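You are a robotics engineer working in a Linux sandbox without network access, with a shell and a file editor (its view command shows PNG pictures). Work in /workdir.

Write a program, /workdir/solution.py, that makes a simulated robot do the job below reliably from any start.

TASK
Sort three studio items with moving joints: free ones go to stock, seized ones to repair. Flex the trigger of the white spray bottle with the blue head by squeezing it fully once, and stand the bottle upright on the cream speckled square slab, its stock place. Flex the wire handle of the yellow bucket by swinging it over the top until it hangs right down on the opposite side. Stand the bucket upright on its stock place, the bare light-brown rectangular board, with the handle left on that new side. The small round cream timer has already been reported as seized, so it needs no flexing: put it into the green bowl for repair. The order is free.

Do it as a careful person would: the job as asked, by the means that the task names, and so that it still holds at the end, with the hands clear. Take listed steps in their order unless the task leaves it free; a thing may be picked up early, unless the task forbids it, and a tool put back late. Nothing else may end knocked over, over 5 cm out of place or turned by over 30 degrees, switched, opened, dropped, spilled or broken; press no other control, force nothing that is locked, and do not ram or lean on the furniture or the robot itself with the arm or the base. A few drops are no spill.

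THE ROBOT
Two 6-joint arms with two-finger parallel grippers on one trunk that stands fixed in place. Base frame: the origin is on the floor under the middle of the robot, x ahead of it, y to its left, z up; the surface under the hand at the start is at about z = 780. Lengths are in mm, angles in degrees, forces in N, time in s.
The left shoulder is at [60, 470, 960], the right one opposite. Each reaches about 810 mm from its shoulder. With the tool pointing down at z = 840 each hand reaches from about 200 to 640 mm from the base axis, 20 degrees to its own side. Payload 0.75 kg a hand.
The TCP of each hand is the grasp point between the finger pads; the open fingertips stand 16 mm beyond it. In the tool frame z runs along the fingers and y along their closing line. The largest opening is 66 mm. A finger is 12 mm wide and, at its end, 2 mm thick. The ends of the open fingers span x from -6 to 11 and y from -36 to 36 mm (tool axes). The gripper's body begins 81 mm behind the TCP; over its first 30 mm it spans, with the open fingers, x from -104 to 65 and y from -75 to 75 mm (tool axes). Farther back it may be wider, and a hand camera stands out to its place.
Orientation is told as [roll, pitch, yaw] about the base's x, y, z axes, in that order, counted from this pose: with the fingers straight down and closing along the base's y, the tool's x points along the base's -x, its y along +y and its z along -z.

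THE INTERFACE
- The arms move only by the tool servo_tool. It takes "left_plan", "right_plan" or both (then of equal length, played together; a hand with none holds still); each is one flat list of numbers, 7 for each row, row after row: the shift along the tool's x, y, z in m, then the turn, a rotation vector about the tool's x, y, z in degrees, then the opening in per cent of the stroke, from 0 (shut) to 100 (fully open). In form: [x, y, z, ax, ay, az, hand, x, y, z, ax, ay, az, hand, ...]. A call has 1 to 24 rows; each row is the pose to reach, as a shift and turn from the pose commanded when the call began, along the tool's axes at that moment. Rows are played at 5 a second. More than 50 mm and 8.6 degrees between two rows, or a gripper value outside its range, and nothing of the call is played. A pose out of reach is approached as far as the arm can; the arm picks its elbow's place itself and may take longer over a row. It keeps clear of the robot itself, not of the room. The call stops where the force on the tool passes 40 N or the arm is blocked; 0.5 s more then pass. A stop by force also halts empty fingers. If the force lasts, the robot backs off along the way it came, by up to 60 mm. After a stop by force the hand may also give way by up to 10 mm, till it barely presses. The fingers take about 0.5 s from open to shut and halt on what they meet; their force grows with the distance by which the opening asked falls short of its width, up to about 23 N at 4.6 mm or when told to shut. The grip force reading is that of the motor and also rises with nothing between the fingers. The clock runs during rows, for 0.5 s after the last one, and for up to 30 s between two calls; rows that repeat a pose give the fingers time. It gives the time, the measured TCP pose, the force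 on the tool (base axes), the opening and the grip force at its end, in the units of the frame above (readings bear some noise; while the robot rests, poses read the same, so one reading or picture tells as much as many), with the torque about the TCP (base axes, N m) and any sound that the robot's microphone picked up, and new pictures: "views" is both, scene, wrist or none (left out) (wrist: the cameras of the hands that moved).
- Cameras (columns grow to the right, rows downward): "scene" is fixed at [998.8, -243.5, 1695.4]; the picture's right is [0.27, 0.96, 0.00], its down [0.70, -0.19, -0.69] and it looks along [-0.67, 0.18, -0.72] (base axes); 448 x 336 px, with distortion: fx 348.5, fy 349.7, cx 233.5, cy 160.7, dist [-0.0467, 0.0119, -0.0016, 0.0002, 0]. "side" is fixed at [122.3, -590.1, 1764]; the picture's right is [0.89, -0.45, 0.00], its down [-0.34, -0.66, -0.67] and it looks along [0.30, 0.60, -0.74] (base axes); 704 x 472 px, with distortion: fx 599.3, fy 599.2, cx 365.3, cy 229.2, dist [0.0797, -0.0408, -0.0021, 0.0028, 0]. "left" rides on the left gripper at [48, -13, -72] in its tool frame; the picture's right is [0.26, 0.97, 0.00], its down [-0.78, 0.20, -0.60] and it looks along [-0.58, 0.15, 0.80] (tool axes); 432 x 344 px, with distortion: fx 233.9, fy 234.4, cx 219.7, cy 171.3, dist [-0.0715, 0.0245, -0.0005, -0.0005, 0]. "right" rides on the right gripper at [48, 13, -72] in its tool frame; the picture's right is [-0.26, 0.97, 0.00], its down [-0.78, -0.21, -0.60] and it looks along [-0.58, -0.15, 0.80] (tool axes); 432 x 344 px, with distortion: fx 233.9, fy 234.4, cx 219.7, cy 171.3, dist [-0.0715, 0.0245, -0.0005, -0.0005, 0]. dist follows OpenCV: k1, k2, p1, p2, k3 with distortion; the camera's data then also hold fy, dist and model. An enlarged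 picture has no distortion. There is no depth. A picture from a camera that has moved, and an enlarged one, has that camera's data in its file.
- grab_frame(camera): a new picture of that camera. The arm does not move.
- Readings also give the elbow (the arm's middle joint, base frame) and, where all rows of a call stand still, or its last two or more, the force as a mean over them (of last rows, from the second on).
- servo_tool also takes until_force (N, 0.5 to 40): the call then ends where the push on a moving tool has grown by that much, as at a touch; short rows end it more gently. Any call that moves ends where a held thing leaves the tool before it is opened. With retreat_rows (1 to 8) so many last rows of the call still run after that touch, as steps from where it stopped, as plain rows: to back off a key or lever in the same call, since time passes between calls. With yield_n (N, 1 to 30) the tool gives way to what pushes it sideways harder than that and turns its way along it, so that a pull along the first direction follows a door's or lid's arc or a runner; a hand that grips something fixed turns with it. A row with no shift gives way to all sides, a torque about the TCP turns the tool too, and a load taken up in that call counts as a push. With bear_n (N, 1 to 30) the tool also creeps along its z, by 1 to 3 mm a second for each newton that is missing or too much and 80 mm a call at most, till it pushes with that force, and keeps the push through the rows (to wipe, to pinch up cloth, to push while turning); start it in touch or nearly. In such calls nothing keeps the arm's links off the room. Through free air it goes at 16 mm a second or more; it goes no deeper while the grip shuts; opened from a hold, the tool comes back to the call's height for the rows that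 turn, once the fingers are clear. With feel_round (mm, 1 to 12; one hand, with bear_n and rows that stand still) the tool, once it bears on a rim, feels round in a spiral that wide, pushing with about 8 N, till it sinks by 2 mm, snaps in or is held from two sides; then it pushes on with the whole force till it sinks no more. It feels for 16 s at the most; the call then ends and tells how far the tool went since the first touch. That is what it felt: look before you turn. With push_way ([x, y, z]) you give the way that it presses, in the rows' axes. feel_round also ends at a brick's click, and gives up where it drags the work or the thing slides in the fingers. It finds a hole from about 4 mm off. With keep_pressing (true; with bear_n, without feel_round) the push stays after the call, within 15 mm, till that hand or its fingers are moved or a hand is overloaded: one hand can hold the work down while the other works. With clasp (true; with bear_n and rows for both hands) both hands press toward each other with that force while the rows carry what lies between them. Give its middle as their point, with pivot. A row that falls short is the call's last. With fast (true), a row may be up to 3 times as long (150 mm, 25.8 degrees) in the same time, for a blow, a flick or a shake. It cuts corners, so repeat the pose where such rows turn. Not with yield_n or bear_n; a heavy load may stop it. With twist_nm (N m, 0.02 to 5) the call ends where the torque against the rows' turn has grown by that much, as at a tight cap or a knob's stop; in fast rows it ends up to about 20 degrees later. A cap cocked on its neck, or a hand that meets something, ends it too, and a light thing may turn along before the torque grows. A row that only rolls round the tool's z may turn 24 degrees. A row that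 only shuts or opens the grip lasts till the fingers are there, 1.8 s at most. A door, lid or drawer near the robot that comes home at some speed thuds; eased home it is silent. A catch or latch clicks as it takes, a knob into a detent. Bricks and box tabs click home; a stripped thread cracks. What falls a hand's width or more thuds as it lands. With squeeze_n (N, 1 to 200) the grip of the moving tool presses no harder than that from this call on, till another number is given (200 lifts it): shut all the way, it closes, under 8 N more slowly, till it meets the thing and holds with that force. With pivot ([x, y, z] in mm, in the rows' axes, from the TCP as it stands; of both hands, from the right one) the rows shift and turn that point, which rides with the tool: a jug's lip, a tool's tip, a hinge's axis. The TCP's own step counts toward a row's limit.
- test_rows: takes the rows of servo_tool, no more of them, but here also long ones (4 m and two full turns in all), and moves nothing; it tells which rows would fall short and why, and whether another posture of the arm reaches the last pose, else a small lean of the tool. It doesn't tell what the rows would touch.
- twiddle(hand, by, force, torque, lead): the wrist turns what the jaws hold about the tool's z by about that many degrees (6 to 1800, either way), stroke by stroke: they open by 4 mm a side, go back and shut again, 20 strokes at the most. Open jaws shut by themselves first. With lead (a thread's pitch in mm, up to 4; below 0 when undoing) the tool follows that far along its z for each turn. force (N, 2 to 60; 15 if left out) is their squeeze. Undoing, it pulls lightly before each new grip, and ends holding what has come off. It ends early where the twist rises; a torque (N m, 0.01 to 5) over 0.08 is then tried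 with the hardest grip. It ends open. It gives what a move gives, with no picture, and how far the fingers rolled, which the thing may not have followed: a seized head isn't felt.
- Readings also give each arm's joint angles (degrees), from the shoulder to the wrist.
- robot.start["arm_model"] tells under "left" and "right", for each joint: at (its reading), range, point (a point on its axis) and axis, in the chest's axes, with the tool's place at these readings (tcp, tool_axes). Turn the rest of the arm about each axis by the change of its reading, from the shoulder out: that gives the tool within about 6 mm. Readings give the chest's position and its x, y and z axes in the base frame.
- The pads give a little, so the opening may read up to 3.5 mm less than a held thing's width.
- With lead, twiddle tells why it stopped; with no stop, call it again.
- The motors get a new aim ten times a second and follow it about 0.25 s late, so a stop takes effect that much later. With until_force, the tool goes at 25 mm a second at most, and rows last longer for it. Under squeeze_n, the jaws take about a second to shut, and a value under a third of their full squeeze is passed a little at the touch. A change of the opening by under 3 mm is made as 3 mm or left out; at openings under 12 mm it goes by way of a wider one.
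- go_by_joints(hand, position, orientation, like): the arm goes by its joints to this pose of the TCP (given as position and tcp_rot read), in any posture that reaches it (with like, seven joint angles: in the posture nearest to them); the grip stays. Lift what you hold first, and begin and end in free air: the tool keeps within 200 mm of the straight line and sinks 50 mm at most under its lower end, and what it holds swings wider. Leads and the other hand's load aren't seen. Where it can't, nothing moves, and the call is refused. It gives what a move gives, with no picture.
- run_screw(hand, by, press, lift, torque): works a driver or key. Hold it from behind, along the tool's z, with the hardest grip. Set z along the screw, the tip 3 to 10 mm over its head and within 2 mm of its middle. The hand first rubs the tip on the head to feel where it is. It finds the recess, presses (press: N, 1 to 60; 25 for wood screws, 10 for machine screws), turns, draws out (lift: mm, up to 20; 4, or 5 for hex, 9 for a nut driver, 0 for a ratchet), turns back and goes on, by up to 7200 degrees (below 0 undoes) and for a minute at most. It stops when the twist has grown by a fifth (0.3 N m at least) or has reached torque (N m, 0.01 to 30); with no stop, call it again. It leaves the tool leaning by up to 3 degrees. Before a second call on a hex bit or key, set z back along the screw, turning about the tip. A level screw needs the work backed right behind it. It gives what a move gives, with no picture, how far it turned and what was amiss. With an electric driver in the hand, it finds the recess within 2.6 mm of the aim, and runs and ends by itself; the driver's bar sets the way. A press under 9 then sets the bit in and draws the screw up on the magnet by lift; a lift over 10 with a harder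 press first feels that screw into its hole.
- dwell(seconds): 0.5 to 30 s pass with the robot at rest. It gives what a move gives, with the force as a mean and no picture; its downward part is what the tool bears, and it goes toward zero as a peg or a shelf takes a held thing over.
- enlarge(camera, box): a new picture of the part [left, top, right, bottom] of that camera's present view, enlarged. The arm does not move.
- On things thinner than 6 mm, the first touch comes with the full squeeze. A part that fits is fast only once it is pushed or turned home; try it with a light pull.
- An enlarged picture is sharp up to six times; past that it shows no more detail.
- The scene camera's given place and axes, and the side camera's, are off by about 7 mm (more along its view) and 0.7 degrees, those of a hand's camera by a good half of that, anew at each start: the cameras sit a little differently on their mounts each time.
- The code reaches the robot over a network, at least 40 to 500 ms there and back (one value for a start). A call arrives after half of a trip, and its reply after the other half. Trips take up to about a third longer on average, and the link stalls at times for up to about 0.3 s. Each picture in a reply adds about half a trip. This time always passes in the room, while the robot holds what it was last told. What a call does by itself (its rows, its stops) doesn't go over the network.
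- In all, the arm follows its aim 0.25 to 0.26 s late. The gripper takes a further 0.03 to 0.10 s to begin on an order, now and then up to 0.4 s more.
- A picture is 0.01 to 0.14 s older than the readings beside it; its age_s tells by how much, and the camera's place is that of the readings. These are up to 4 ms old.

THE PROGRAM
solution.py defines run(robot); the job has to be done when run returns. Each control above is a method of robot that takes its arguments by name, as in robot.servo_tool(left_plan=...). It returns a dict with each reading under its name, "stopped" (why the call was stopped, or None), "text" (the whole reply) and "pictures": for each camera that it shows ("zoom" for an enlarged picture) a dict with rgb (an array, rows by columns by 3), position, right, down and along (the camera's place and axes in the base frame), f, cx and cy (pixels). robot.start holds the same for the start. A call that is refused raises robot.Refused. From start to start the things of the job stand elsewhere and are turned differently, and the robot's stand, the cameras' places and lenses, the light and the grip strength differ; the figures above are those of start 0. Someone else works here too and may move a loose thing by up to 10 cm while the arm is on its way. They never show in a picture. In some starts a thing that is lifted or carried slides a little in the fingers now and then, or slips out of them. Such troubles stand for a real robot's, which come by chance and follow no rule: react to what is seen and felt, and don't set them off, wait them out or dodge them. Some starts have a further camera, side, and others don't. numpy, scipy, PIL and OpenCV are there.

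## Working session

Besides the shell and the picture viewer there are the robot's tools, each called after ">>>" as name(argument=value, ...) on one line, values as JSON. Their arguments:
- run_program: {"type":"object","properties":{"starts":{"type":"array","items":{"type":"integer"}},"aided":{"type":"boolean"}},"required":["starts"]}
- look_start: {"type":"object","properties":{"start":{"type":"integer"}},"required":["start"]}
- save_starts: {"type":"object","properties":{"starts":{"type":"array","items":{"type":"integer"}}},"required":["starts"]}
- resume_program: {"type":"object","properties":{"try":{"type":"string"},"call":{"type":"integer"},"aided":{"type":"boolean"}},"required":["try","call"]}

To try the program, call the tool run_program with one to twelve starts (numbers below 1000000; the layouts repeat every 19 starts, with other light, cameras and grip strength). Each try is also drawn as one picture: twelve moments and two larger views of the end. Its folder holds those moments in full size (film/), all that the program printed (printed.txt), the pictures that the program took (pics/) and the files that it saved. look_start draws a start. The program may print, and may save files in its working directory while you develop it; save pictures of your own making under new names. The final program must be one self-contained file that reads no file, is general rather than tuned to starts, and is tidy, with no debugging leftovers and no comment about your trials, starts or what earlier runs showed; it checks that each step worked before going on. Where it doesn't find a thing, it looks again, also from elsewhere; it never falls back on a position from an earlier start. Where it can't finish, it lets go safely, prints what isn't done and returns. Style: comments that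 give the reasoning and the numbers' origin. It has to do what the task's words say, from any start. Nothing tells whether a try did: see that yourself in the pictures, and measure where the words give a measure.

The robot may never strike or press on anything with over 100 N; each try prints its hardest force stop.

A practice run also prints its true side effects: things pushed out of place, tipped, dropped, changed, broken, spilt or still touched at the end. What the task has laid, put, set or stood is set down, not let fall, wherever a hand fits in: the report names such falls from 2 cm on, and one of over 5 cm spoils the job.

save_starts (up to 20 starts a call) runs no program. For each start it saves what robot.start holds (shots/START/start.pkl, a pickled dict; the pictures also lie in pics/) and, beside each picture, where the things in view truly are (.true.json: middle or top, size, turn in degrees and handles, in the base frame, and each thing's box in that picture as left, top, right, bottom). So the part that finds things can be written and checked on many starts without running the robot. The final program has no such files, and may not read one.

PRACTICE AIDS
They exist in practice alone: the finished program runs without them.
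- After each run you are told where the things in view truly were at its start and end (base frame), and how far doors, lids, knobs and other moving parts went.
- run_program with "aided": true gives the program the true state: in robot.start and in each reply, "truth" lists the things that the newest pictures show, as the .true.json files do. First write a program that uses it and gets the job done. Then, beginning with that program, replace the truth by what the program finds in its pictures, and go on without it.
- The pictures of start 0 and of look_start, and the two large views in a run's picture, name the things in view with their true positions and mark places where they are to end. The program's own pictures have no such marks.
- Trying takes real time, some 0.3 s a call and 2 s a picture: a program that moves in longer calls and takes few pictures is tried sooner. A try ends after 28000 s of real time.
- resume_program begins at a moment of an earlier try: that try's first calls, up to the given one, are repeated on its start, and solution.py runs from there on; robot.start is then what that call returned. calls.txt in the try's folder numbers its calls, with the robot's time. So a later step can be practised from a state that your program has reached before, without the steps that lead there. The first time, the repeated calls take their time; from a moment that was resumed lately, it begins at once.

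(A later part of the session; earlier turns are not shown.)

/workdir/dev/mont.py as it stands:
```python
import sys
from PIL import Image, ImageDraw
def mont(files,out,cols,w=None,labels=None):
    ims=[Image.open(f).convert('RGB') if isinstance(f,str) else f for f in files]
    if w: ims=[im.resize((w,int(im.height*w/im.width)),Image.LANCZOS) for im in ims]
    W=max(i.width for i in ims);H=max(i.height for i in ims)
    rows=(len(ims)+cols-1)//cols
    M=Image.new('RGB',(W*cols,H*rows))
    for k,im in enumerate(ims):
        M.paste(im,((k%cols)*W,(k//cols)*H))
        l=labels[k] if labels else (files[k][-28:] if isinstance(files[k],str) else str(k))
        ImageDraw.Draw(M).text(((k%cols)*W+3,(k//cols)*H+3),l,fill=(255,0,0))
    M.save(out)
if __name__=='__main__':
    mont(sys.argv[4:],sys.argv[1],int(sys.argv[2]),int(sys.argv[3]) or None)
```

```bash
cd /workdir; cat dev/parts/70_job.py dev/parts/72_timer.py dev/parts/74_bottle.py dev/parts/90_run.py; cat dev/harness.py
```

```text
# ----------------------------------------------------------------------------------------
# What the three jobs share. A station is a tool pose (point, axes) in a thing's own frame.
# ----------------------------------------------------------------------------------------

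# Degrees kept free at each joint's stop when planning. The widest leaves 30 mm of reach for
# the errors of cameras and readings; narrower ones are taken only if nothing else will do.
SPARES = (12, 7, 3)
# A load may stand this much sooner than expected: it may have slid, and the readings err.
# Any more could be the bowl's rim, which is 44 mm over its floor.
LEEWAY = 37.0


def placed_at(pose, stations):
    frame = rot_z(pose[3])
    return [(pose[:3] + frame @ point, frame @ rot) for point, rot in stations]


def between(a, b, count=6):
    """Poses (x, y, z, yaw) of a thing along a straight carry."""
    return np.linspace(a, np.r_[b[:3], a[3] + wrap(b[3] - a[3])], count)


class Job:
    """Base of the three jobs: attempt() does what is left to do, or raises Trouble."""

    def __init__(self, arms, survey):
        self.arms, self.survey = arms, survey
        self.arm = None  # the arm that is at work
        self.origin = None  # the pose at which it picked up what it holds

    def arms_by_distance(self, pose):
        return sorted(self.arms.values(), key=lambda arm: norm(pose[:3] - SHOULDER[arm.hand]))

    def set_out(self, arm, posture, opening=STROKE):
        if self.arm not in (None, arm):
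            self.withdraw()
        self.arm = arm
        arm.travel(posture, self.survey.obstacles(), opening)

    def watch(self, track, name, reach, held=None):
        if not track.update(self.arm.look(held), reach):
            raise Trouble(f"the {name} is no longer where it was")

    def close_in(self, track, name, stations, within, held=None):
        """Goes from station to station, looking again at each. At the last it stays until a
        new picture finds the tool `within` mm of its aim, so the thing is at rest, too."""
        for station in stations[:-1]:
            self.arm.move(*track.to_hand(*station), within=4)
            self.watch(track, name, 18, held)
        for _ in range(4):
            self.arm.move(*track.to_hand(*stations[-1]), step=12, within=within)
            self.watch(track, name, 12, held)
            off = norm(track.to_hand(*stations[-1])[0] - self.arm.pos)
            if off < 1.3 * within:
                return
        if off > 3 * within:
            raise Trouble(f"the hand does not settle at the {name}")

    def pick_up(self, name, width, height):
        """Shuts the fingers on something `width` wide (the pads give by up to 3.5 mm)."""
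        arm = self.arm
        arm.fingers(0)
        if not width - 5 < arm.gap < width + 3:
            raise Trouble(f"the fingers missed the {name}")
        self.origin = (arm.pos, arm.rot, arm.gap, height)
        self.carry(arm.pos + height * UP, arm.rot, step=8)

    def holds(self):
        return self.origin is not None and abs(self.arm.gap - self.origin[2]) < min(6, self.origin[2] / 2)

    def carry(self, pos, rot, step=14):
        self.arm.move(pos, rot, step, within=3)
        if not self.holds():
            raise Trouble("the load has slipped out")

    def set_down(self, level):
        """Lowers the load till it is felt to stand, which should be with the TCP at `level`.
        The arm gives about 3 mm for each newton, so the command must go well below that."""
        arm = self.arm
        # The first centimetre goes unfelt: the joints' friction changes sides there.
        arm.follow(arm.line(arm.pos - max(8, arm.pos[2] - level - LEEWAY - 5) * UP, arm.rot, 6))
        arm.play(arm.line(np.r_[arm.pos[:2], level - 40], arm.rot, 3), until_force=6)
        if arm.pos[2] > level + 12:  # friction, or a touch? Only a touch stops it twice.
            arm.play(arm.line(np.r_[arm.pos[:2], level - 25], arm.rot, 3), until_force=6)
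        arm.ease()
        if arm.pos[2] > level + LEEWAY:
            raise Trouble("the load came to rest too high")

    def let_go(self, opening):
        self.origin = None
        self.arm.fingers(opening)
        if self.arm.gap < opening - 5:
            self.arm.fingers(opening)

    def withdraw(self):
        """Draws the fingers straight back, as far as the arm can, and goes home."""
        arm = self.arm
        if arm is None:
            return
        for back in (90, 60, 30):
            if inverse(arm.hand, arm.pos - back * arm.rot[:, 2], arm.rot):
                arm.move(arm.pos - back * arm.rot[:, 2], arm.rot, step=14)
                break
        arm.travel(arm.home, self.survey.obstacles())
        self.arm = None

    def recover(self):
        """Puts back what is still held and clears the hand away."""
        arm = self.arm
        if arm is None:
            return
        try:
            if self.holds():
                pos, rot, _, height = self.origin
                self.carry(np.r_[arm.pos[:2], max(arm.pos[2], pos[2] + height)], arm.rot)
                self.carry(np.r_[pos[:2], arm.pos[2]], rot)
                self.set_down(pos[2])
        except Trouble as trouble:
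            print(trouble)
        self.let_go(min(STROKE, arm.gap + 14))
        self.withdraw()


# ----------------------------------------------------------------------------------------
# The timer: taken from above by its body, below the seized dial
# ----------------------------------------------------------------------------------------

TIMER_GRIP = 36.0  # TCP over its foot: the fingertips then close 20 mm above that
OVER_BOWL = TIMER_GRIP + BOWL_HEIGHT + 36  # clears the rim even if it slides to the fingertips


def from_above(*points):
    return [(vec(*point), aim(0, 90)) for point in points]


class TimerJob(Job):
    title = "timer into the bowl"
    # The camera looks ahead of the fingers, so the first looks are taken from behind.
    approach = from_above((-70, 0, 220), (-30, 0, 145), (0, 0, 105), (0, 0, 86))
    entry = from_above((0, 0, 66), (0, 0, TIMER_GRIP))
    delivery = from_above((12, 0, OVER_BOWL), (0, 0, OVER_BOWL - 10), (0, 0, TIMER_GRIP + BOWL_FLOOR))

    def heading_at(self, arm, name, stations, obstacles, spare):
        """The thing's pose with a turn that suits the gripper, and the first posture."""
        place = self.survey.place(name)
        for twist in (0, 25, -25, 50, -50, 80, -80):
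            pose = np.r_[place[:3], heading(place[:3] - SHOULDER[arm.hand]) + twist]
            path = postures_for(arm.hand, placed_at(pose, stations), spare, obstacles)
            if path:
                return pose, path[0]
        return None

    def plan(self):
        for spare, arm in itertools.product(SPARES, self.arms_by_distance(self.survey.place("timer"))):
            pick = self.heading_at(arm, "timer", self.approach + self.entry,
                                   self.survey.obstacles(but="timer"), spare)
            drop = self.heading_at(arm, "bowl", self.delivery[:2], self.survey.obstacles(), spare)
            if pick and drop:
                return arm, *pick, drop[0]
        raise Trouble("no arm reaches both timer and bowl")

    def attempt(self):
        self.survey.confirm("bowl")
        self.survey.find("timer")
        if norm(self.survey.way("timer", "bowl")) < BOWL_RADIUS - TIMER_RADIUS:
            return
        arm, timer, posture, bowl = self.plan()
        self.set_out(arm, posture)
        track = Track(TIMER, timer)
        self.watch(track, "timer", 60)
        # The timer is only 4 mm narrower than the open fingers.
        self.close_in(track, "timer", self.approach[1:], 1.0)
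        arm.move(*track.to_hand(*self.entry[0]), step=8, within=1.2)
        self.watch(track, "timer", 8)
        arm.move(*track.to_hand(*self.entry[1]), step=8)
        self.pick_up("timer", 2 * TIMER_RADIUS, OVER_BOWL - TIMER_GRIP)
        goal = self.deliver(track, bowl[3])
        self.let_go(STROKE)
        self.check(goal)
        self.withdraw()

    def deliver(self, timer, yaw):
        held = (TIMER, TOOL_DOWN, vec(0, 0, TIMER_GRIP))
        for _ in range(3):
            bowl = Track(BOWL, np.r_[timer.pos + self.survey.way("timer", "bowl"), yaw])
            bowl.x[4:] = timer.x[4:]
            self.carry(*bowl.to_hand(*self.delivery[0]))
            seen = bowl.update(self.arm.look(held), 36)
            if seen:
                self.carry(*bowl.to_hand(*self.delivery[1]))
            # The timer hides most of the bowl now; failing a last look, the fixed cameras vouch.
            if (seen and bowl.update(self.arm.look(held), 12)) or (self.survey.confirm("bowl") and seen):
                self.carry(*bowl.to_hand(*self.delivery[1]))
                self.set_down(bowl.to_hand(*self.delivery[2])[0][2])
                return bowl
        raise Trouble("the hand camera does not find the bowl")

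    def check(self, bowl):
        self.arm.move(*bowl.to_hand(*from_above((0, 0, OVER_BOWL))[0]), step=12)
        self.arm.move(*bowl.to_hand(*self.approach[0]))
        timer = Track(TIMER, bowl.x[:4] + (0, 0, BOWL_FLOOR, 0))
        timer.x[4:] = bowl.x[4:]
        view = self.arm.look()
        if not (bowl.update(view, 30) and timer.update(view, 30)
                and norm((timer.pos - bowl.pos)[:2]) < BOWL_RADIUS - TIMER_RADIUS):
            raise Trouble("the timer is not seen in the bowl")
        self.survey.seen.pop("timer")


# ----------------------------------------------------------------------------------------
# The spray bottle: squeezed from the side where it stands, then carried by its neck
# ----------------------------------------------------------------------------------------

NECK_HEIGHT, NECK_WIDTH, NECK_OPENING = 146.0, 30.0, 44.0
# From the collar's back to the trigger is 64 mm at rest and about 52 mm at its stop.
SQUEEZED_GAP = (46.0, 55.0)
SQUEEZE_X = 16.2  # midway between the two
# Of its foot over the table. That clears the slab; and should it slip, the table catches it
# before its head comes down on the sloping fingers, 30 mm under it, which would tip it.
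BOTTLE_LIFT = 26.0


def from_side(azimuth, x, steps):
    """Stations for (distance of the fingertips from the point x, height) pairs. The slight
    dip keeps the wrist up; the camera is underneath and sees head and trigger from below."""
    rot = aim(azimuth, 6)
    return [(vec(x, 0, z) - (16 + away) * rot[:, 2] * (1, 1, 0), rot) for away, z in steps]


def squeeze_stations(azimuth, height=163.5):
    """One finger passes behind the collar, the other before the trigger: high up, where they
    have 4 mm of play. Then they sink, to press the trigger with a longer lever; under 161 mm
    its slanting end would wedge the bottle fast between the open fingers."""
    return (from_side(azimuth, 14.7, [(110, 178), (60, 174), (30, 173), (16, 172.5), (7, 172.5), (-10, 170.5)])
            + from_side(azimuth, SQUEEZE_X, [(-10, height)]))


def neck_stations(azimuth):
    return from_side(azimuth, 0, [(110, 165), (60, 152), (24, NECK_HEIGHT), (-12, NECK_HEIGHT)])


def grip_in(view, eye, station):
    """The station at which the fingers hold the bottle that they took at `station`, for it may
    slide down and tip about their closing line; None if it isn't made out."""
    point, rot = station

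    def placed(x):
        axes = eye.rot.T @ turn(x[3:]) @ rot.T
        return axes, eye.rot.T @ (x[:3] - eye.pos) - axes @ point

    found, moves = [], np.mgrid[-8:35:1.0, -1:2, -12:13:1.5].reshape(3, -1).T
    for tilt in range(-12, 25, 4):
        score = sweep(view, HELD_BOTTLE, *placed(vec(0, 0, 0, 0, tilt, 0)), moves @ eye.rot, 1.5)
        x, _, support = fit(view, HELD_BOTTLE, placed, np.r_[moves[np.argmax(score)], 0, tilt, 0],
                            np.zeros(6), np.diag([15, 2, 8, 6, 12, 3]) ** 2, 3)
        found.append((score.max() + support, x))
    quality, x = max(found, key=lambda item: item[0])
    rot = rot @ turn([0, *x[4:]]).T  # its turn about its own axis doesn't matter
    return (point - rot @ x[:3], rot) if quality > 0.7 else None


class BottleJob(Job):
    title = "spray bottle flexed and on the slab"
    flexed, squeezes = False, 0

    def squeeze_plan(self, pose):
        obstacles = self.survey.obstacles(but="bottle")
        for spare, arm, azimuth in itertools.product(SPARES[:2], self.arms_by_distance(pose),
                                                     (-88, 88, -82, 82, -94, 94)):
            path = postures_for(arm.hand, placed_at(pose, squeeze_stations(azimuth)), spare, obstacles)
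            if path:
                return arm, azimuth, path[0]
        return None

    def carry_plans(self, pose, goal):
        """Ways to take the bottle by its neck, from any side but the trigger's, to a point."""
        obstacles = self.survey.obstacles(but="bottle")
        if room_around(np.linspace(pose[:3], goal, 12), obstacles) < 45:
            return
        for spare, arm, azimuth in itertools.product(SPARES[:2], self.arms_by_distance(goal),
                                                     (-88, 88, -100, 100, -65, 65, -35, 35, 0)):
            stations = neck_stations(azimuth)
            pick = placed_at(pose, stations)
            if not postures_for(arm.hand, pick, spare, obstacles):
                continue
            for twist in (0, 20, -20, 40, -40, 60, -60):
                end = np.r_[goal, pose[3] + twist]
                way = [placed_at(p, stations)[-1] for p in between(pose, end)]
                path = postures_for(arm.hand, pick + way + placed_at(end, stations[::-1]), spare, obstacles)
                if path:
                    yield arm, azimuth, path[0], end

    def relay_plan(self, pose, will_do):
        """A carry to a place on the bare board from where the next step can be done."""
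        self.survey.confirm("board")
        board = self.survey.place("board")
        for x, y in ((40, 60), (0, 0), (-40, 60), (40, -60), (-40, -60)):
            spot = board[:3] + rot_z(wrap(2 * board[3]) / 2) @ (x, y, BOARD_TOP)
            for plan in itertools.islice(self.carry_plans(pose, spot), 12):
                if will_do(plan[-1]):
                    return plan
        raise Trouble("no arm can get at the bottle")

    def attempt(self):
        for _ in range(5):
            self.survey.confirm("slab")
            slab = self.survey.place("slab")[:3] + SLAB_TOP * UP
            pose = self.survey.find("bottle")
            if norm(self.survey.way("bottle", "slab")) < 90:
                pose = self.survey.find("bottle", SLAB_TOP)
            # Its foot is 34 mm in radius and the slab 90 mm: this leaves 20 mm to the edge.
            if self.flexed and norm(self.survey.way("bottle", "slab")) < 36:
                return
            if not self.flexed:
                plan = self.squeeze_plan(pose)
                if plan:
                    self.squeeze(pose, *plan)
                else:
                    self.move(pose, "board", *self.relay_plan(pose, self.squeeze_plan))
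            else:
                def to_slab(start):
                    return next(self.carry_plans(start, slab), None)
                plan = to_slab(pose)
                if plan:
                    self.move(pose, "slab", *plan)
                else:
                    self.move(pose, "board", *self.relay_plan(pose, to_slab))
            self.withdraw()
        raise Trouble("the bottle is not on the slab")

    def squeeze(self, pose, arm, azimuth, posture):
        stations = squeeze_stations(azimuth, 163.5 - 2.5 * min(self.squeezes, 2))
        self.set_out(arm, posture)
        track = Track(BOTTLE, pose)
        self.watch(track, "bottle", 54)
        self.close_in(track, "bottle", stations[1:-2], 1.0)
        for station in stations[-2:]:
            arm.move(*track.to_hand(*station), step=4, within=1.5)
        # The trigger's spring yields 0.3 mm for each newton; at its stop only the pads give,
        # by a tenth of a millimetre at most.
        self.squeezes += 1
        arm.fingers(0, squeeze=15)
        gap, force = arm.gap, arm.grip
        arm.fingers(0)
        self.flexed = (SQUEEZED_GAP[0] < arm.gap < SQUEEZED_GAP[1]
                       and gap - arm.gap < max(1.0, 0.2 * (arm.grip - force)))
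        self.let_go(STROKE)
        self.back_out(track, azimuth, stations[-1])
        if not self.flexed:
            raise Trouble("the trigger did not go to its stop")

    def back_out(self, track, azimuth, squeezed_at):
        """The release has centred the bottle between the fingers, wherever they have given way
        to. They rise till the trigger has play, but stay 6 mm clear of the head. A touch of
        0.2 N would drag the bottle over, so if it follows them, they take it back and try
        again a little to one side."""
        arm, stood = self.arm, track.x.copy()
        stood[:2] += (arm.pos - track.to_hand(*squeezed_at)[0])[:2]
        for aside, height in ((0.5, 168.5), (-2, 167), (3, 167), (-5, 167), (6, 167)):
            places = []
            for station in from_side(azimuth, SQUEEZE_X + aside, [(-10, height), (14, height)]):
                track.x = stood
                arm.move(*track.to_hand(*station), step=4, within=1.5)
                track.cov = track.cov + np.diag([3, 3, 2, 3, 0, 0, 0]) ** 2
                seen = track.update(arm.look(), 24)
                places.append(track.pos)
            if seen and norm(places[1] - places[0]) < 13:
                return
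        raise Trouble("the bottle clings to the fingers")

    def move(self, pose, onto, arm, azimuth, posture, end):
        stations = neck_stations(azimuth)
        self.set_out(arm, posture, NECK_OPENING)
        track = Track(BOTTLE, pose)
        self.watch(track, "bottle", 54)
        self.close_in(track, "bottle", stations[1:-1], 2.0)
        arm.move(*track.to_hand(*stations[-1]), step=8, within=2)
        start, lift = track.x[:4].copy(), BOTTLE_LIFT - (pose[2] - TABLE_Z)
        self.pick_up("bottle", NECK_WIDTH, lift)
        track.x[2] += lift
        grip = self.keep_upright(track, start, stations[-1], stations[-1])
        beside = (end[:3] - self.survey.place(onto)[:3]) * (1, 1, 0)
        for _ in range(3):  # the goal may be moved while the bottle is on its way
            goal = start + np.r_[self.survey.way("bottle", onto) + beside + lift * UP, end[3] - pose[3]]
            for stop in between(track.x[:4], goal, int(norm((goal - track.x[:4])[:2]) / 90) + 2)[1:]:
                track.x[:4] = stop
                self.carry(*track.to_hand(*grip))
                grip = self.keep_upright(track, start, stations[-1], grip)
            if self.survey.confirm(onto):
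                break
        self.set_down(track.to_hand(*grip)[0][2] - lift + end[2] - pose[2])
        self.let_go(NECK_OPENING)
        self.survey.seen["bottle"] = {"hand": end}

    def keep_upright(self, track, start, station, grip):
        """If the bottle has shifted in the fingers (by more than a picture errs), the hand brings
        it back upright and to its height. Returns the grip as it then is."""
        arm = self.arm
        for _ in range(3):
            seen = grip_in(arm.look(), arm.eye, station)
            if seen is None or (norm(seen[0] - grip[0]) < 5 and norm(rotvec_of(seen[1] @ grip[1].T)) < 3):
                break
            grip = seen
            self.origin = (*track.to_hand(*grip, start), arm.gap, self.origin[3])
            self.carry(*track.to_hand(*grip), step=6)
        return grip


# ----------------------------------------------------------------------------------------


def see_through(job):
    """Tries a job until it is done. Returns whether it is."""
    for _ in range(6):
        try:
            job.attempt()
            return True
        except Exception as trouble:  # whatever it was, no hand may be left holding on
            print(f"{job.title}: {trouble}; looking again")
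        for _ in range(3):
            try:
                job.recover()
                break
            except Exception as trouble:
                print(f"{job.title}: {trouble}")
    return False


def run(robot):
    arms = {hand: Arm(robot, hand) for hand in ("left", "right")}
    survey = Survey(robot, arms)
    for name in THINGS:
        try:
            survey.find(name)
        except Trouble as trouble:
            print(trouble)
    # The bucket comes last: on the board it would stand in the way to the other two.
    for kind in (TimerJob, BottleJob, BucketJob):
        print("done:" if see_through(kind(arms, survey)) else "NOT done:", kind.title)
"dev wrapper: logs what core does, with truth when aided"
import sys,os,traceback; sys.path.insert(0,'/workdir/dev')
import core
from dv import *
class Spy:
    def __init__(s,robot):
        s._r=robot; s.start=robot.start; s.Refused=robot.Refused; s.th={t['name']:t for t in robot.start.get('truth',[]) or []}; s.last=robot.start; s.n=0; s.time=robot.start['time']; s.pics=[]; s.prev={}
    def __getattr__(s,name):
        f=getattr(s._r,name)
        def call(**kw):
            o=f(**kw); s.n+=1
            for t in o.get('truth',[]) or []: s.th[t['name']]=t
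            if 'time' in o and 'left_position' in o: s.last=o
            if 'time' in o: s.time=o['time']
            if o.get('pictures'): s.pics.append((s.n,name,kw if name!='servo_tool' else {},o['pictures'],dict(s.th))); s.changes()
            if o.get('stopped'): log('STOP',o['stopped'][:110])
            if o.get('sound'): log('SOUND',o['sound'])
            return o
        return call
    def changes(s):
        for k,n in list(NAMES.items())+[('handle','reclaim bucket handle'),('trigger','trigger of the water sprayer')]:
            t=s.th.get(n)
            if t is None: continue
            v=vec(t['now']) if k in('handle','trigger') else vec(*t['centre'],t['yaw'],t.get('tilt',0))
            if k in s.prev and np.abs(v-s.prev[k]).max()>1.5: log('  TRUE',k,v); s.prev[k]=v
            s.prev.setdefault(k,v)
S=[None]; F=[None]; V=[]
def log(*a): print('%d %.0fs'%(S[0].n,S[0].time),*a,file=F[0],flush=True)
def wrapm(cls,name,after):
    f=getattr(cls,name)
    def g(self,*a,**k):
        r=f(self,*a,**k)
        try: after(self,r,*a,**k)
        except Exception as e: log('LOGERR',name,repr(e))
        return r
    setattr(cls,name,g)
def name_of(shape): return next((k for k,v in THINGS.items() if v is shape),'bucket+h')
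def upd(t,r,view,reach):
    log('  track',name_of(t.shape),r,t.x,'sup %.2f'%t.support); overlay(view,[(t.shape,Track.seen_by(view)(t.x))],1).save('v%03d.jpg'%S[0].n)
wrapm(Track,'update',upd)
def sighted(s,r,cam,shape,*a):
    T=true_pose(name_of(shape),S[0].th)
    log('  sight',cam,name_of(shape),'%.2f'%r[0],r[1],'' if T is None or r[1] is None else 'err %s'%(r[1]-T)[:2])
wrapm(Survey,'sight',sighted)
def st(a): return 'p %s q %s gap %.1f grip %.1f F %s'%(a.pos,a.q.round(),a.gap,a.grip,a.force)
def fing(a,r,*x,**k):
    log('fingers',a.hand,x,k,st(a))
    if S[0].th and TRUTH[0]: S[0].grab_frame(camera=a.hand)
TRUTH=[True]
wrapm(Arm,'fingers',fing)
wrapm(Arm,'travel',lambda a,r,*x,**k:log('travel',a.hand,st(a)))
def sd(j,r,level,*a):
    log('set_down level %.1f'%level,st(j.arm))
    if S[0].th: S[0].grab_frame(camera='scene')
wrapm(Job,'set_down',sd)
wrapm(Survey,'confirm',lambda s,r,n:log('confirm',n,r))
def pk(j,r,*a):
    log('picked',a,st(j.arm))
    if S[0].th: S[0].grab_frame(camera='scene')
wrapm(Job,'pick_up',pk)
wrapm(Job,'close_in',lambda j,r,track,name,stations,*a:log('close_in',name,'err',rot_z(-track.yaw)@(j.arm.pos-track.to_hand(*stations[-1])[0])))
wrapm(core,'match_handle',lambda v,r,placed,pose,side:(log('match_handle',side,pose[3],np.array(r).round(2).tolist()),overlay(v,[(bucket_with_handle(r[2]),placed(np.r_[pose[:3],r[1],pose[4:]]))],1).save('v%03d.jpg'%S[0].n)))
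wrapm(BucketJob,'swing_plan',lambda j,r,*a:log('plan',r and (r[0].hand,r[2:])))
wrapm(BucketJob,'rim_plan',lambda j,r,*a:log('rim_plan',r[0].hand,r[1:3],r[4:]))
_fit=core.fit; _sw=core.sweep; last={}
def fit2(view,shape,placed,start,mean,*a):
    r=_fit(view,shape,placed,start,mean,*a); last[shape]=(placed(r[0]),r[0],r[2],np.array(mean))
    return r
def sw2(view,shape,*a):
    r=_sw(view,shape,*a)
    if shape is ROLLER: last['m']=max(last.get('m',0),r.max())
    return r
core.fit=fit2; core.sweep=sw2
def fol(t,r,view,swing,**k):
    R,B=last[ROLLER],last[BUCKET]; d=(rot_z(t.yaw)@rot_y(swing)).T@(R[1]-R[3])[:3]
    log('  follow %.0f: roller %.2f+%.2f d %s sw %.1f rim %.2f d %s -> %s'%(swing,last.pop('m',0),R[2],d[1:],R[1][7],B[2],(B[1]-B[3])[:3],t.x))
    overlay(view,[(ROLLER,R[0]),(BUCKET,B[0])],1).save('v%03d.jpg'%S[0].n)
wrapm(HandleTrack,'follow',fol)
wrapm(Survey,'hanging',lambda s,r,*a:log('hanging',None if r is None else r.ravel()))
def _print(*a): log('PRINT',*a); print(*a)
core.print=_print
def run(robot):
    S[0]=Spy(robot); F[0]=open('log.txt','w')
    try: core.run(S[0])
    except Exception: log(traceback.format_exc()); print(traceback.format_exc()[-400:])
    finally: pickle.dump((robot.start,S[0].pics),open('spy.pkl','wb'))
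def gi(view,r,eye,station): log('  grip',None if r is None else '%s %s'%(r[0]-station[0],rotvec_of(station[1].T@r[1])))
wrapm(core,'grip_in',gi)
def _print(*a):
    log('PRINT',*a); print(*a)
    e=sys.exc_info()[1]
    if e is not None and not isinstance(e,Trouble): log(traceback.format_exc()); print('UNEXPECTED',traceback.format_exc()[-300:])
core.print=_print
```

```bash
cd /workdir; ls runs | tail -30; ls runs/047_start328 | head -30; grep -n "bucket\|follow\|PRINT\|STOP\|SOUND\|handle" runs/047_start328/log.txt | cut -c1-200 | head -90
```

```text
043_start307
043_start314
043_start316
043_start318
043_start320
044_start314
045_start314
046_start307
047_start323
047_start324
047_start325
047_start326
047_start327
047_start328
047_start329
047_start330
048_start318
048_start326
048_start328
048_start329
049_start329
050_start329
051_start209
051_start318
051_start328
051_start329
052_start324
052_start325
052_start327
052_start330
calls.txt
film
film.png
log.txt
pics
printed.txt
solution.py
spy.pkl
v036.jpg
v038.jpg
v040.jpg
v043.jpg
v046.jpg
v050.jpg
v059.jpg
v061.jpg
v071.jpg
v083.jpg
v085.jpg
v087.jpg
v089.jpg
v092.jpg
v108.jpg
v110.jpg
v114.jpg
v118.jpg
v121.jpg
v127.jpg
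v141.jpg
v143.jpg
9:20 0s   sight scene bucket 0.85 [ 488.6 -295.3  780.2   13.7] err [ 8.6 -5.3]
10:22 0s   sight side bucket 0.97 [ 488.3 -297.8  780.     3.2] err [ 8.3 -7.8]
31:64 59s STOP stopped in row 17 (left hand): the force on the tool changed by as much as was asked; the commanded pose now l
39:73 72s PRINT done: timer into the bowl
90:163 202s STOP stopped in row 9 (left hand): the force on the tool changed by as much as was asked; the commanded pose now li
101:181 220s PRINT done: spray bottle flexed and on the slab
103:185 220s   sight scene bucket 0.85 [ 488.6 -295.3  780.2   10.5] err [ 8.6 -5.3]
104:187 220s   sight side bucket 0.98 [ 488.4 -297.8  780.    -0.6] err [ 8.4 -7.8]
106:189 234s   track bucket True [ 482.  -325.7  776.1   -0.1    0.7   -0.3    0.2] sup 0.75
107:189 234s match_handle -1 0.0 [0.79, -6.0, -93.0]
110:191 236s   track bucket+h True [ 481.2 -327.   781.4   -5.2    1.    -1.2   -0.4] sup 0.71
111:193 238s   track bucket+h True [ 483.2 -325.3  787.6   -5.5    0.6   -1.6   -0.3] sup 0.56
112:195 240s   TRUE bucket [ 425. -320.  912.  -95.    0.]
113:195 240s   track bucket+h True [ 471.9 -317.2  786.7   -1.4    0.2   -1.    -0.4] sup 0.39
114:197 242s   track bucket+h True [ 471.1 -317.6  786.3   -1.     0.1   -0.6   -0.5] sup 0.47
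115:200 244s   track bucket+h True [ 469.9 -317.   786.8   -1.     0.1   -0.4   -0.5] sup 0.48
116:203 247s   track bucket+h True [ 469.7 -317.   786.2   -0.9    0.1   -0.2   -0.5] sup 0.49
117:203 247s close_in bucket err [-0.3  0.4  1. ]
118:207 252s   TRUE bucket [ 432. -323.  912.  -95.    0.]
119:207 252s   track bucket+h True [ 471.1 -320.1  786.5   -1.5    0.5    0.1   -0.9] sup 0.43
120:209 254s   TRUE bucket [ 438. -326.  913.  -95.    0.]
121:209 254s   TRUE handle [83.8]
122:209 254s   follow -83: roller 0.79+0.59 d [-4.7 -4.7] sw -85.1 rim 0.41 d [-0.  -0.2 -0.7] -> [ 475.7 -325.2  785.4   -1.7    0.    -0.1   -1.1]
123:211 257s   TRUE bucket [ 435. -324.  925.  -96.    8.]
124:211 257s   follow -72: roller 0.58+0.52 d [-10.1  -3.1] sw -74.4 rim 0.01 d [-0.1  0.  -0.6] -> [ 477.8 -335.5  783.8   -3.    -0.1    0.2   -2.7]
125:213 259s   TRUE bucket [ 448. -337.  930.  -91.   11.]
126:213 259s   follow -68: roller 0.47+0.42 d [ 0.9 -5.1] sw -68.6 rim 0.10 d [0.2 0.6 1.4] -> [ 477.8 -335.5  783.8   -3.    -0.1    0.2   -2.7]
127:215 261s   TRUE bucket [ 449. -344.  930.  -86.   12.]
128:215 261s   follow -60: roller 0.35+0.26 d [0.4 3.7] sw -55.2 rim 0.40 d [-2.4  2.8 -8.2] -> [ 475.5 -332.7  775.5   -2.9   -1.3   -2.1   -3.2]
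130:217 263s   TRUE bucket [ 447. -344.  936.  -86.   17.]
131:219 265s   TRUE bucket [ 452. -344.  935.  -87.   15.]
132:219 265s   follow -53: roller 0.39+0.37 d [ 0.3 -9.2] sw -59.0 rim 0.31 d [-1.2  0.7 -1.8] -> [ 474.2 -332.   773.7   -2.9   -1.7   -2.9   -3.3]
133:221 266s   TRUE bucket [ 454. -345.  936.  -87.   16.]
134:221 266s   TRUE handle [77.6]
135:221 266s   follow -47: roller 0.51+0.44 d [-4.1 -8.8] sw -52.0 rim 0.27 d [-1.2 -0.1 -1.8] -> [ 480.8 -336.6  767.6   -2.7   -2.6   -3.2   -2.7]
136:223 268s   TRUE bucket [ 464. -349.  938.  -86.   19.]
137:223 268s   follow -40: roller 0.52+0.41 d [ 0.9 -4.3] sw -44.0 rim 0.28 d [-0.4 -0.  -0.5] -> [ 482.2 -335.7  763.    -2.5   -3.4   -3.1   -2.4]
138:225 270s   TRUE bucket [ 471. -351.  941.  -86.   22.]
139:225 270s   follow -33: roller 0.53+0.34 d [-1.7 -2.7] sw -37.8 rim 0.22 d [-0.2  0.3 -0.3] -> [ 482.2 -335.7  763.    -2.5   -3.4   -3.1   -2.4]
140:227 272s   TRUE bucket [ 479. -353.  943.  -86.   24.]
141:227 272s   follow -27: roller 0.48+0.34 d [-2.3 -6.9] sw -30.8 rim 0.15 d [0.5 0.3 0.8] -> [ 482.2 -335.7  763.    -2.5   -3.4   -3.1   -2.4]
142:229 274s   TRUE bucket [ 487. -355.  945.  -87.   27.]
143:229 274s   follow -20: roller 0.48+0.43 d [ -7.  -10.7] sw -23.7 rim 0.08 d [1.3 0.4 2.1] -> [ 482.2 -335.7  763.    -2.5   -3.4   -3.1   -2.4]
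144:231 275s   TRUE bucket [ 495. -357.  946.  -88.   30.]
145:231 275s   TRUE handle [79.8]
146:231 275s   follow -13: roller 0.46+0.50 d [ -9.3 -13.2] sw -15.3 rim 0.00 d [-0.  0. -0.] -> [ 478.8 -344.8  748.8   -4.1   -3.1   -2.    -4.1]
147:233 277s   TRUE bucket [ 511. -362.  947.  -89.   36.]
148:233 277s   TRUE handle [92.6]
149:233 277s   follow -7: roller 0.29+0.21 d [7.7 6.6] sw -12.4 rim 0.01 d [ 0.2 -0.   0.1] -> [ 478.8 -344.8  748.8   -4.1   -3.1   -2.    -4.1]
150:235 279s   TRUE bucket [ 520. -361.  947.  -87.   39.]
151:235 279s   follow 0: roller 0.35+0.35 d [6.9 7.7] sw -4.7 rim 0.00 d [0. 0. 0.] -> [ 478.8 -344.8  748.8   -4.1   -3.1   -2.    -4.1]
152:241 285s   TRUE bucket [ 519. -360.  947.  -80.   37.]
153:241 285s   follow 0: roller 0.20+0.28 d [7.2 1.7] sw -5.1 rim 0.00 d [-0. -0. -0.] -> [ 478.8 -344.8  748.8   -4.1   -3.1   -2.    -4.1]
154:246 291s   TRUE bucket [ 523. -363.  947.  -73.   38.]
155:246 291s   follow 0: roller 0.33+0.39 d [7.8 3.4] sw -4.5 rim 0.07 d [-0.3 -0.2 -0.6] -> [ 478.8 -344.8  748.8   -4.1   -3.1   -2.    -4.1]
158:252 296s   TRUE bucket [ 519. -362.  947.  -71.   36.]
159:252 296s   TRUE handle [83.8]
160:252 296s PRINT bucket handle swung over and bucket on the board: the fingers missed the handle; looking again
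162:254 298s   TRUE bucket [ 522. -363.  947.  -71.   37.]
163:254 298s   TRUE handle [90.6]
165:257 306s   TRUE bucket [ 268. -300.  928.  -73.   66.]
166:257 306s   TRUE handle [93.]
168:262 306s   sight scene bucket 0.58 [ 256.4 -298.2  780.3    1.1] err [-11.6   1.8]
169:266 306s   sight side bucket 0.24 [ 378.9 -176.9  779.9   -1.7] err [110.9 123.1]
171:269 317s   track bucket False [ 256.4 -298.2  780.3   -1.5    0.     0.     0. ] sup 0.29
172:269 317s PRINT bucket handle swung over and bucket on the board: the bucket is no longer where it was; looking again
176:280 329s   sight scene bucket 0.57 [ 256.4 -298.1  780.2   -2. ] err [-11.6   1.9]
177:284 329s   sight side bucket 0.24 [ 378.8 -176.9  779.9   -1.9] err [110.8 123.1]
179:287 341s   track bucket False [ 256.4 -298.1  780.2   -1.5    0.     0.     0. ] sup 0.32
180:287 341s PRINT bucket handle swung over and bucket on the board: the bucket is no longer where it was; looking again
184:298 353s   sight scene bucket 0.57 [ 256.3 -298.2  780.2   -0.9] err [-11.7   1.8]
185:302 353s   sight side bucket 0.23 [ 378.7 -176.6  779.9   -0.2] err [110.7 123.4]
187:305 365s   track bucket False [ 256.3 -298.2  780.2   -1.5    0.     0.     0. ] sup 0.31
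188:305 365s PRINT bucket handle swung over and bucket on the board: the bucket is no longer where it was; looking again
192:316 377s   sight scene bucket 0.57 [ 256.3 -298.1  780.2   -0.9] err [-11.7   1.9]
193:320 377s   sight side bucket 0.24 [ 379.  -176.8  779.9   -0.9] err [111.  123.2]
195:323 389s   track bucket False [ 256.3 -298.1  780.2   -1.5    0.     0.     0. ] sup 0.32
196:323 389s PRINT bucket handle swung over and bucket on the board: the bucket is no longer where it was; looking again
200:334 401s   sight scene bucket 0.57 [ 256.3 -298.1  780.2   -1.3] err [-11.7   1.9]
201:338 401s   sight side bucket 0.24 [ 378.8 -176.7  779.9   -0.6] err [110.8 123.3]
203:341 413s   track bucket False [ 256.3 -298.1  780.2   -1.5    0.     0.     0. ] sup 0.34
204:341 413s PRINT bucket handle swung over and bucket on the board: the bucket is no longer where it was; looking again
207:346 424s PRINT NOT done: bucket handle swung over and bucket on the board
```

```bash
cd /workdir; cat dev/dv.py dev/ed.py dev/exp.py dev/e_depth.py; ls dev
```

```text
from core import *
import json,pickle,glob,time
from PIL import Image
from mont import mont
np.set_printoptions(precision=1,suppress=True,linewidth=170)
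NAMES={'timer':'kitchen timer','bowl':'scrap bowl','slab':'kiln shelf','board':'spare board','bottle':'water sprayer','bucket':'reclaim bucket'}
SHAPES={'timer':TIMER,'bowl':BOWL,'slab':SLAB,'board':BOARD,'bottle':BOTTLE,'bucket':BUCKET}
def true_pose(name,th):
    t=th.get(NAMES[name])
    if t is None: return None
    c=vec(*t['centre'][:2],t['foot_top_z'][0]); yaw=t['yaw']
    if name=='bottle': yaw+=180; c-=rot_z(yaw)[:,0]*13
    if name in('board','bucket'): yaw+=90
    return vec(*c,wrap(yaw))
def start(i):
    s=pickle.load(open(f'/workdir/shots/{i}/start.pkl','rb')); th={}
    for f in glob.glob(f'/workdir/shots/{i}/pics/*.true.json'):
        for t in json.load(open(f))['things']: th[t['name']]=t
    return s,th
def loadpic(path):
    p=json.load(open(path.replace('.png','.json'))); p['rgb']=np.array(Image.open(path).convert('RGB')); return p
def overlay(view,items,scale=2,crop=None):
    im=cv2.resize(view.rgb.clip(0,255).astype(np.uint8),None,fx=scale,fy=scale,interpolation=cv2.INTER_CUBIC); allp=[]
    for shape,(rot,shift) in items:
        pts,n,names=outline(view,shape,rot,shift,200*len(shape.parts)**.5); uv=view.pixels(pts@rot.T+shift); allp.append(uv)
        for u in uv:
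            if np.abs(u).max()<3000: cv2.circle(im,tuple(int(round(scale*(v+.5)-.5)) for v in u),1,(255,0,0),-1)
    im=Image.fromarray(im)
    if crop:
        uv=np.concatenate(allp); ins=np.all((uv>0)&(uv<view.size),1); uv=uv[ins] if ins.sum()>3 else np.array([[0,0],view.size]); c=(uv.min(0)+uv.max(0))/2*scale; h=max(np.ptp(uv,axis=0).max()*scale*.6,40); im=im.crop(tuple(int(v) for v in(c[0]-h,c[1]-h,c[0]+h,c[1]+h))).resize((crop,crop))
    return im
def rot_of(rpy): return Rotation.from_euler('xyz',rpy,degrees=True).as_matrix()@TOOL_DOWN
def eye_of(s,hand): return Eye(s['pictures'][hand],vec(*s[hand+'_position']),rot_of(s[hand+'_tcp_rot']),66)
def spy(run):
    d=sorted(glob.glob(f'/workdir/runs/{run}*'))[0]; return pickle.load(open(d+'/spy.pkl','rb'))
def sub(f,a,b):
    f='/workdir/dev/parts/'+f if '/' not in f else f
    s=open(f).read(); assert s.count(a)==1,(f,a,s.count(a)); open(f,'w').write(s.replace(a,b))
def cut(f,a,b,new):
    "replace from the start of a up to the start of b"
    f='/workdir/dev/parts/'+f if '/' not in f else f
    s=open(f).read(); assert s.count(a)==1,(f,a,s.count(a)); i=s.index(a); j=s.index(b,i+1) if b else len(s); open(f,'w').write(s[:i]+new+s[j:])
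"helpers for experiments from a resumed moment"
import sys; sys.path.insert(0,'/workdir/dev')
import harness,core
from harness import *
def setup(robot,run):
    S[0]=r=Spy(robot); F[0]=open('log.txt','w')
    now=robot.start; first,pics=spy(run); r.start=first
    arms={h:Arm(r,h) for h in('left','right')}; sv=Survey(r,arms)
    o=r.dwell(seconds=0.5)
    for a in arms.values(): a.read(o); a.opening=a.gap
    r.grab_frame(camera='scene')
    return r,arms,sv
def done(): pickle.dump((S[0].start,S[0].pics),open('spy.pkl','wb'))
import sys; sys.path.insert(0,'/workdir/dev')
import harness,core
from harness import *
def entering2(side,face,slant,d):
    stop, level, end = side * HANDLE_STOP, side * 90, -28 * np.sign(slant)
    looks = [(stop, level, slant, depth, end, -15 * side) for depth in (-58, -25, -14, d)]
    lift = [(side * swing, level, slant, d, end, -23 * side) for swing in np.linspace(91, 72, 10)]
    return looks, lift + [(side * 68, side * 80, slant, FORK_DEPTH, end / 2, -23 * side),(side * 60, side * 65, slant, FORK_DEPTH, 0, -5 * side)]
def go(robot,cases):
    S[0]=r=Spy(robot); F[0]=open('log.txt','w'); harness.TRUTH[0]=False
    arms={h:Arm(r,h) for h in('left','right')}; sv=Survey(r,arms)
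    for n in('bucket','board'): sv.find(n)
    job=BucketJob(arms,sv); sv.seen['spot']=sv.seen['bucket']; swing=job.find_handle()
    arm,posture,start,sign,slant,tilt,goal,twist=job.swing_plan(np.r_[sv.place('bucket')[:3],job.yaw])
    def st():
        r.grab_frame(camera=arm.hand); t=r.th['reclaim bucket']; return vec(*t['centre'][:2],t.get('tilt',0),r.th['reclaim bucket handle']['now'])
    out=[arm.hand,slant,'eye',arm.eye.pos-arm.eye.told[0]]; side=face=-sign
    job.set_out(arm,posture); track=HandleTrack(bucket_with_handle(sign*swing),start)
    try:
      for k,d in enumerate(cases):
        log('CASE',d); job.watch(track,'bucket',54)
        looks,lift=entering2(side,face,slant,d)
        job.close_in(track,'bucket',forks(looks[:-1]),1.2); b0=st()*(1,1,0,0)
        arm.move(*track.to_hand(*fork(*looks[-1])),step=6,within=1.2); job.watch(track,'bucket',8)
        o=[]
        for rows,e in((lift[:5],5),(lift[5:10],5),(lift[10:],1)):
            job.turn_handle(track,rows,e); b=st()-b0; o.append('(%d,%d t%d h%.0f)'%tuple(b))
            if b[2]>4: job.guide(track,lift[:lift.index(rows[-1])][::-1]); break
        else: job.guide(track,[lift[-2],lift[-3]])
        out.append(f'\n d{d} '+' '.join(o))
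        arm.move(arm.pos-50*arm.rot[:,2],arm.rot,step=8)
        arm.move(*track.to_hand(*lookout(side,face,slant)))
        track=HandleTrack(track.shape,track.x[:4])
    except Trouble as e: out.append(str(e))
    print(*out); pickle.dump((S[0].start,S[0].pics),open('spy.pkl','wb'))
__pycache__
build.sh
cam.py
col.py
col2.py
core.py
dv.py
e_depth.py
e_exit.py
e_rel.py
ed.py
exp.py
fallback_v1.py
harness.py
joint.py
kin.py
lab.py
lda.py
m.png
m1.png
m2.png
m_bucket.py
m_fing.py
m_fing2.py
m_timer.py
meas.py
mont.py
p_bucket.py
parts
probe.py
stub.py
summ.py
sysid.py
t_back.py
t_eye.py
t_first.py
t_hang.py
t_hold.py
t_hold2.py
t_p.py
t_plan.py
t_play.py
t_reach.py
t_reach2.py
t_roll.py
t_search.py
t_x.py
t_zoom.py
v_board.py
v_fing.py
v_maps.py
v_raw.py
```

```bash
cd /workdir/runs/047_start328; python3 ../../dev/mont.py /workdir/dev/m.png 3 1300 v191.jpg v193.jpg v195.jpg v197.jpg v203.jpg v207.jpg; cd /workdir; grep -h "bucket" runs/052_start324/log.txt | cut -c1-160 | head -30
```

```text
2 0s   sight scene bucket 0.79 [ 462.6 -399.1  781.7  -17.9] err [-17.4  -9.1]
6 0s   sight side bucket 0.69 [ 485.9 -400.7  780.4   -3.7] err [  5.9 -10.7]
14 16s   track bucket True [ 474.8 -410.8  779.4   -0.    -0.7    0.7    0.3] sup 0.77
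16 19s   track bucket+h True [ 477.  -410.1  785.    -2.6   -0.4   -0.2    0.1] sup 0.75
18 22s   track bucket+h True [ 475.5 -408.3  786.    -2.7   -0.5   -0.9    0.1] sup 0.54
20 25s   track bucket+h True [ 476.5 -406.1  784.9   -2.1   -0.7   -0.9    0.1] sup 0.62
22 27s   track bucket+h True [ 476.4 -405.9  784.7   -2.    -0.9   -0.8    0.1] sup 0.62
22 27s close_in bucket err [ 0.4 -0.2  0.1]
25 31s   track bucket+h True [ 476.7 -404.9  783.9   -1.8   -1.2   -0.5    0.2] sup 0.62
33 41s   TRUE bucket [ 482. -391.  912.  -90.    0.]
35 44s   TRUE bucket [ 481. -392.  912.  -88.    0.]
40 54s   TRUE bucket [ 479. -391.  912.  -90.    0.]
40 54s   track bucket+h True [ 476.  -408.8  784.7   -2.5   -0.4   -0.2    0.7] sup 0.74
42 57s   track bucket+h True [ 474.4 -406.5  785.6   -2.4   -0.9   -0.3    0.7] sup 0.57
44 60s   track bucket+h True [ 474.6 -409.8  784.7   -4.    -1.    -0.1    0.7] sup 0.59
47 64s   track bucket+h True [ 474.1 -411.5  784.2   -4.8   -1.1    0.1    0.7] sup 0.64
47 64s close_in bucket err [-0.4 -0.3  0.4]
50 67s   track bucket+h True [ 474.7 -410.5  783.9   -4.7   -1.2    0.3    0.9] sup 0.63
60 81s   TRUE bucket [ 478. -394.  912.  -88.    0.]
65 90s   TRUE bucket [ 475. -391.  912.  -91.    0.]
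65 90s   track bucket+h True [ 471.1 -412.6  784.9   -3.9   -0.4   -0.2   -0.1] sup 0.76
67 94s   track bucket+h True [ 469.7 -410.2  785.8   -3.8   -0.6   -0.8   -0.1] sup 0.54
69 96s   track bucket+h True [ 470.3 -408.4  785.    -3.4   -0.7   -0.9   -0.1] sup 0.61
71 99s   track bucket+h True [ 470.7 -408.1  784.3   -3.3   -0.9   -0.8   -0.1] sup 0.63
71 99s close_in bucket err [-1.  -0.1  0.3]
74 102s   track bucket+h True [ 470.7 -407.4  784.    -3.2   -1.2   -0.5   -0.1] sup 0.61
79 110s   TRUE bucket [ 479. -391.  912.  -92.    0.]
82 113s   TRUE bucket [ 500. -401.  912.  -89.    0.]
89 126s   track bucket+h True [ 495.2 -426.3  785.2   -2.4   -0.4   -0.2   -0.6] sup 0.77
91 129s   track bucket+h True [ 495.4 -422.9  785.9   -2.3   -0.8   -0.7   -0.7] sup 0.56
```

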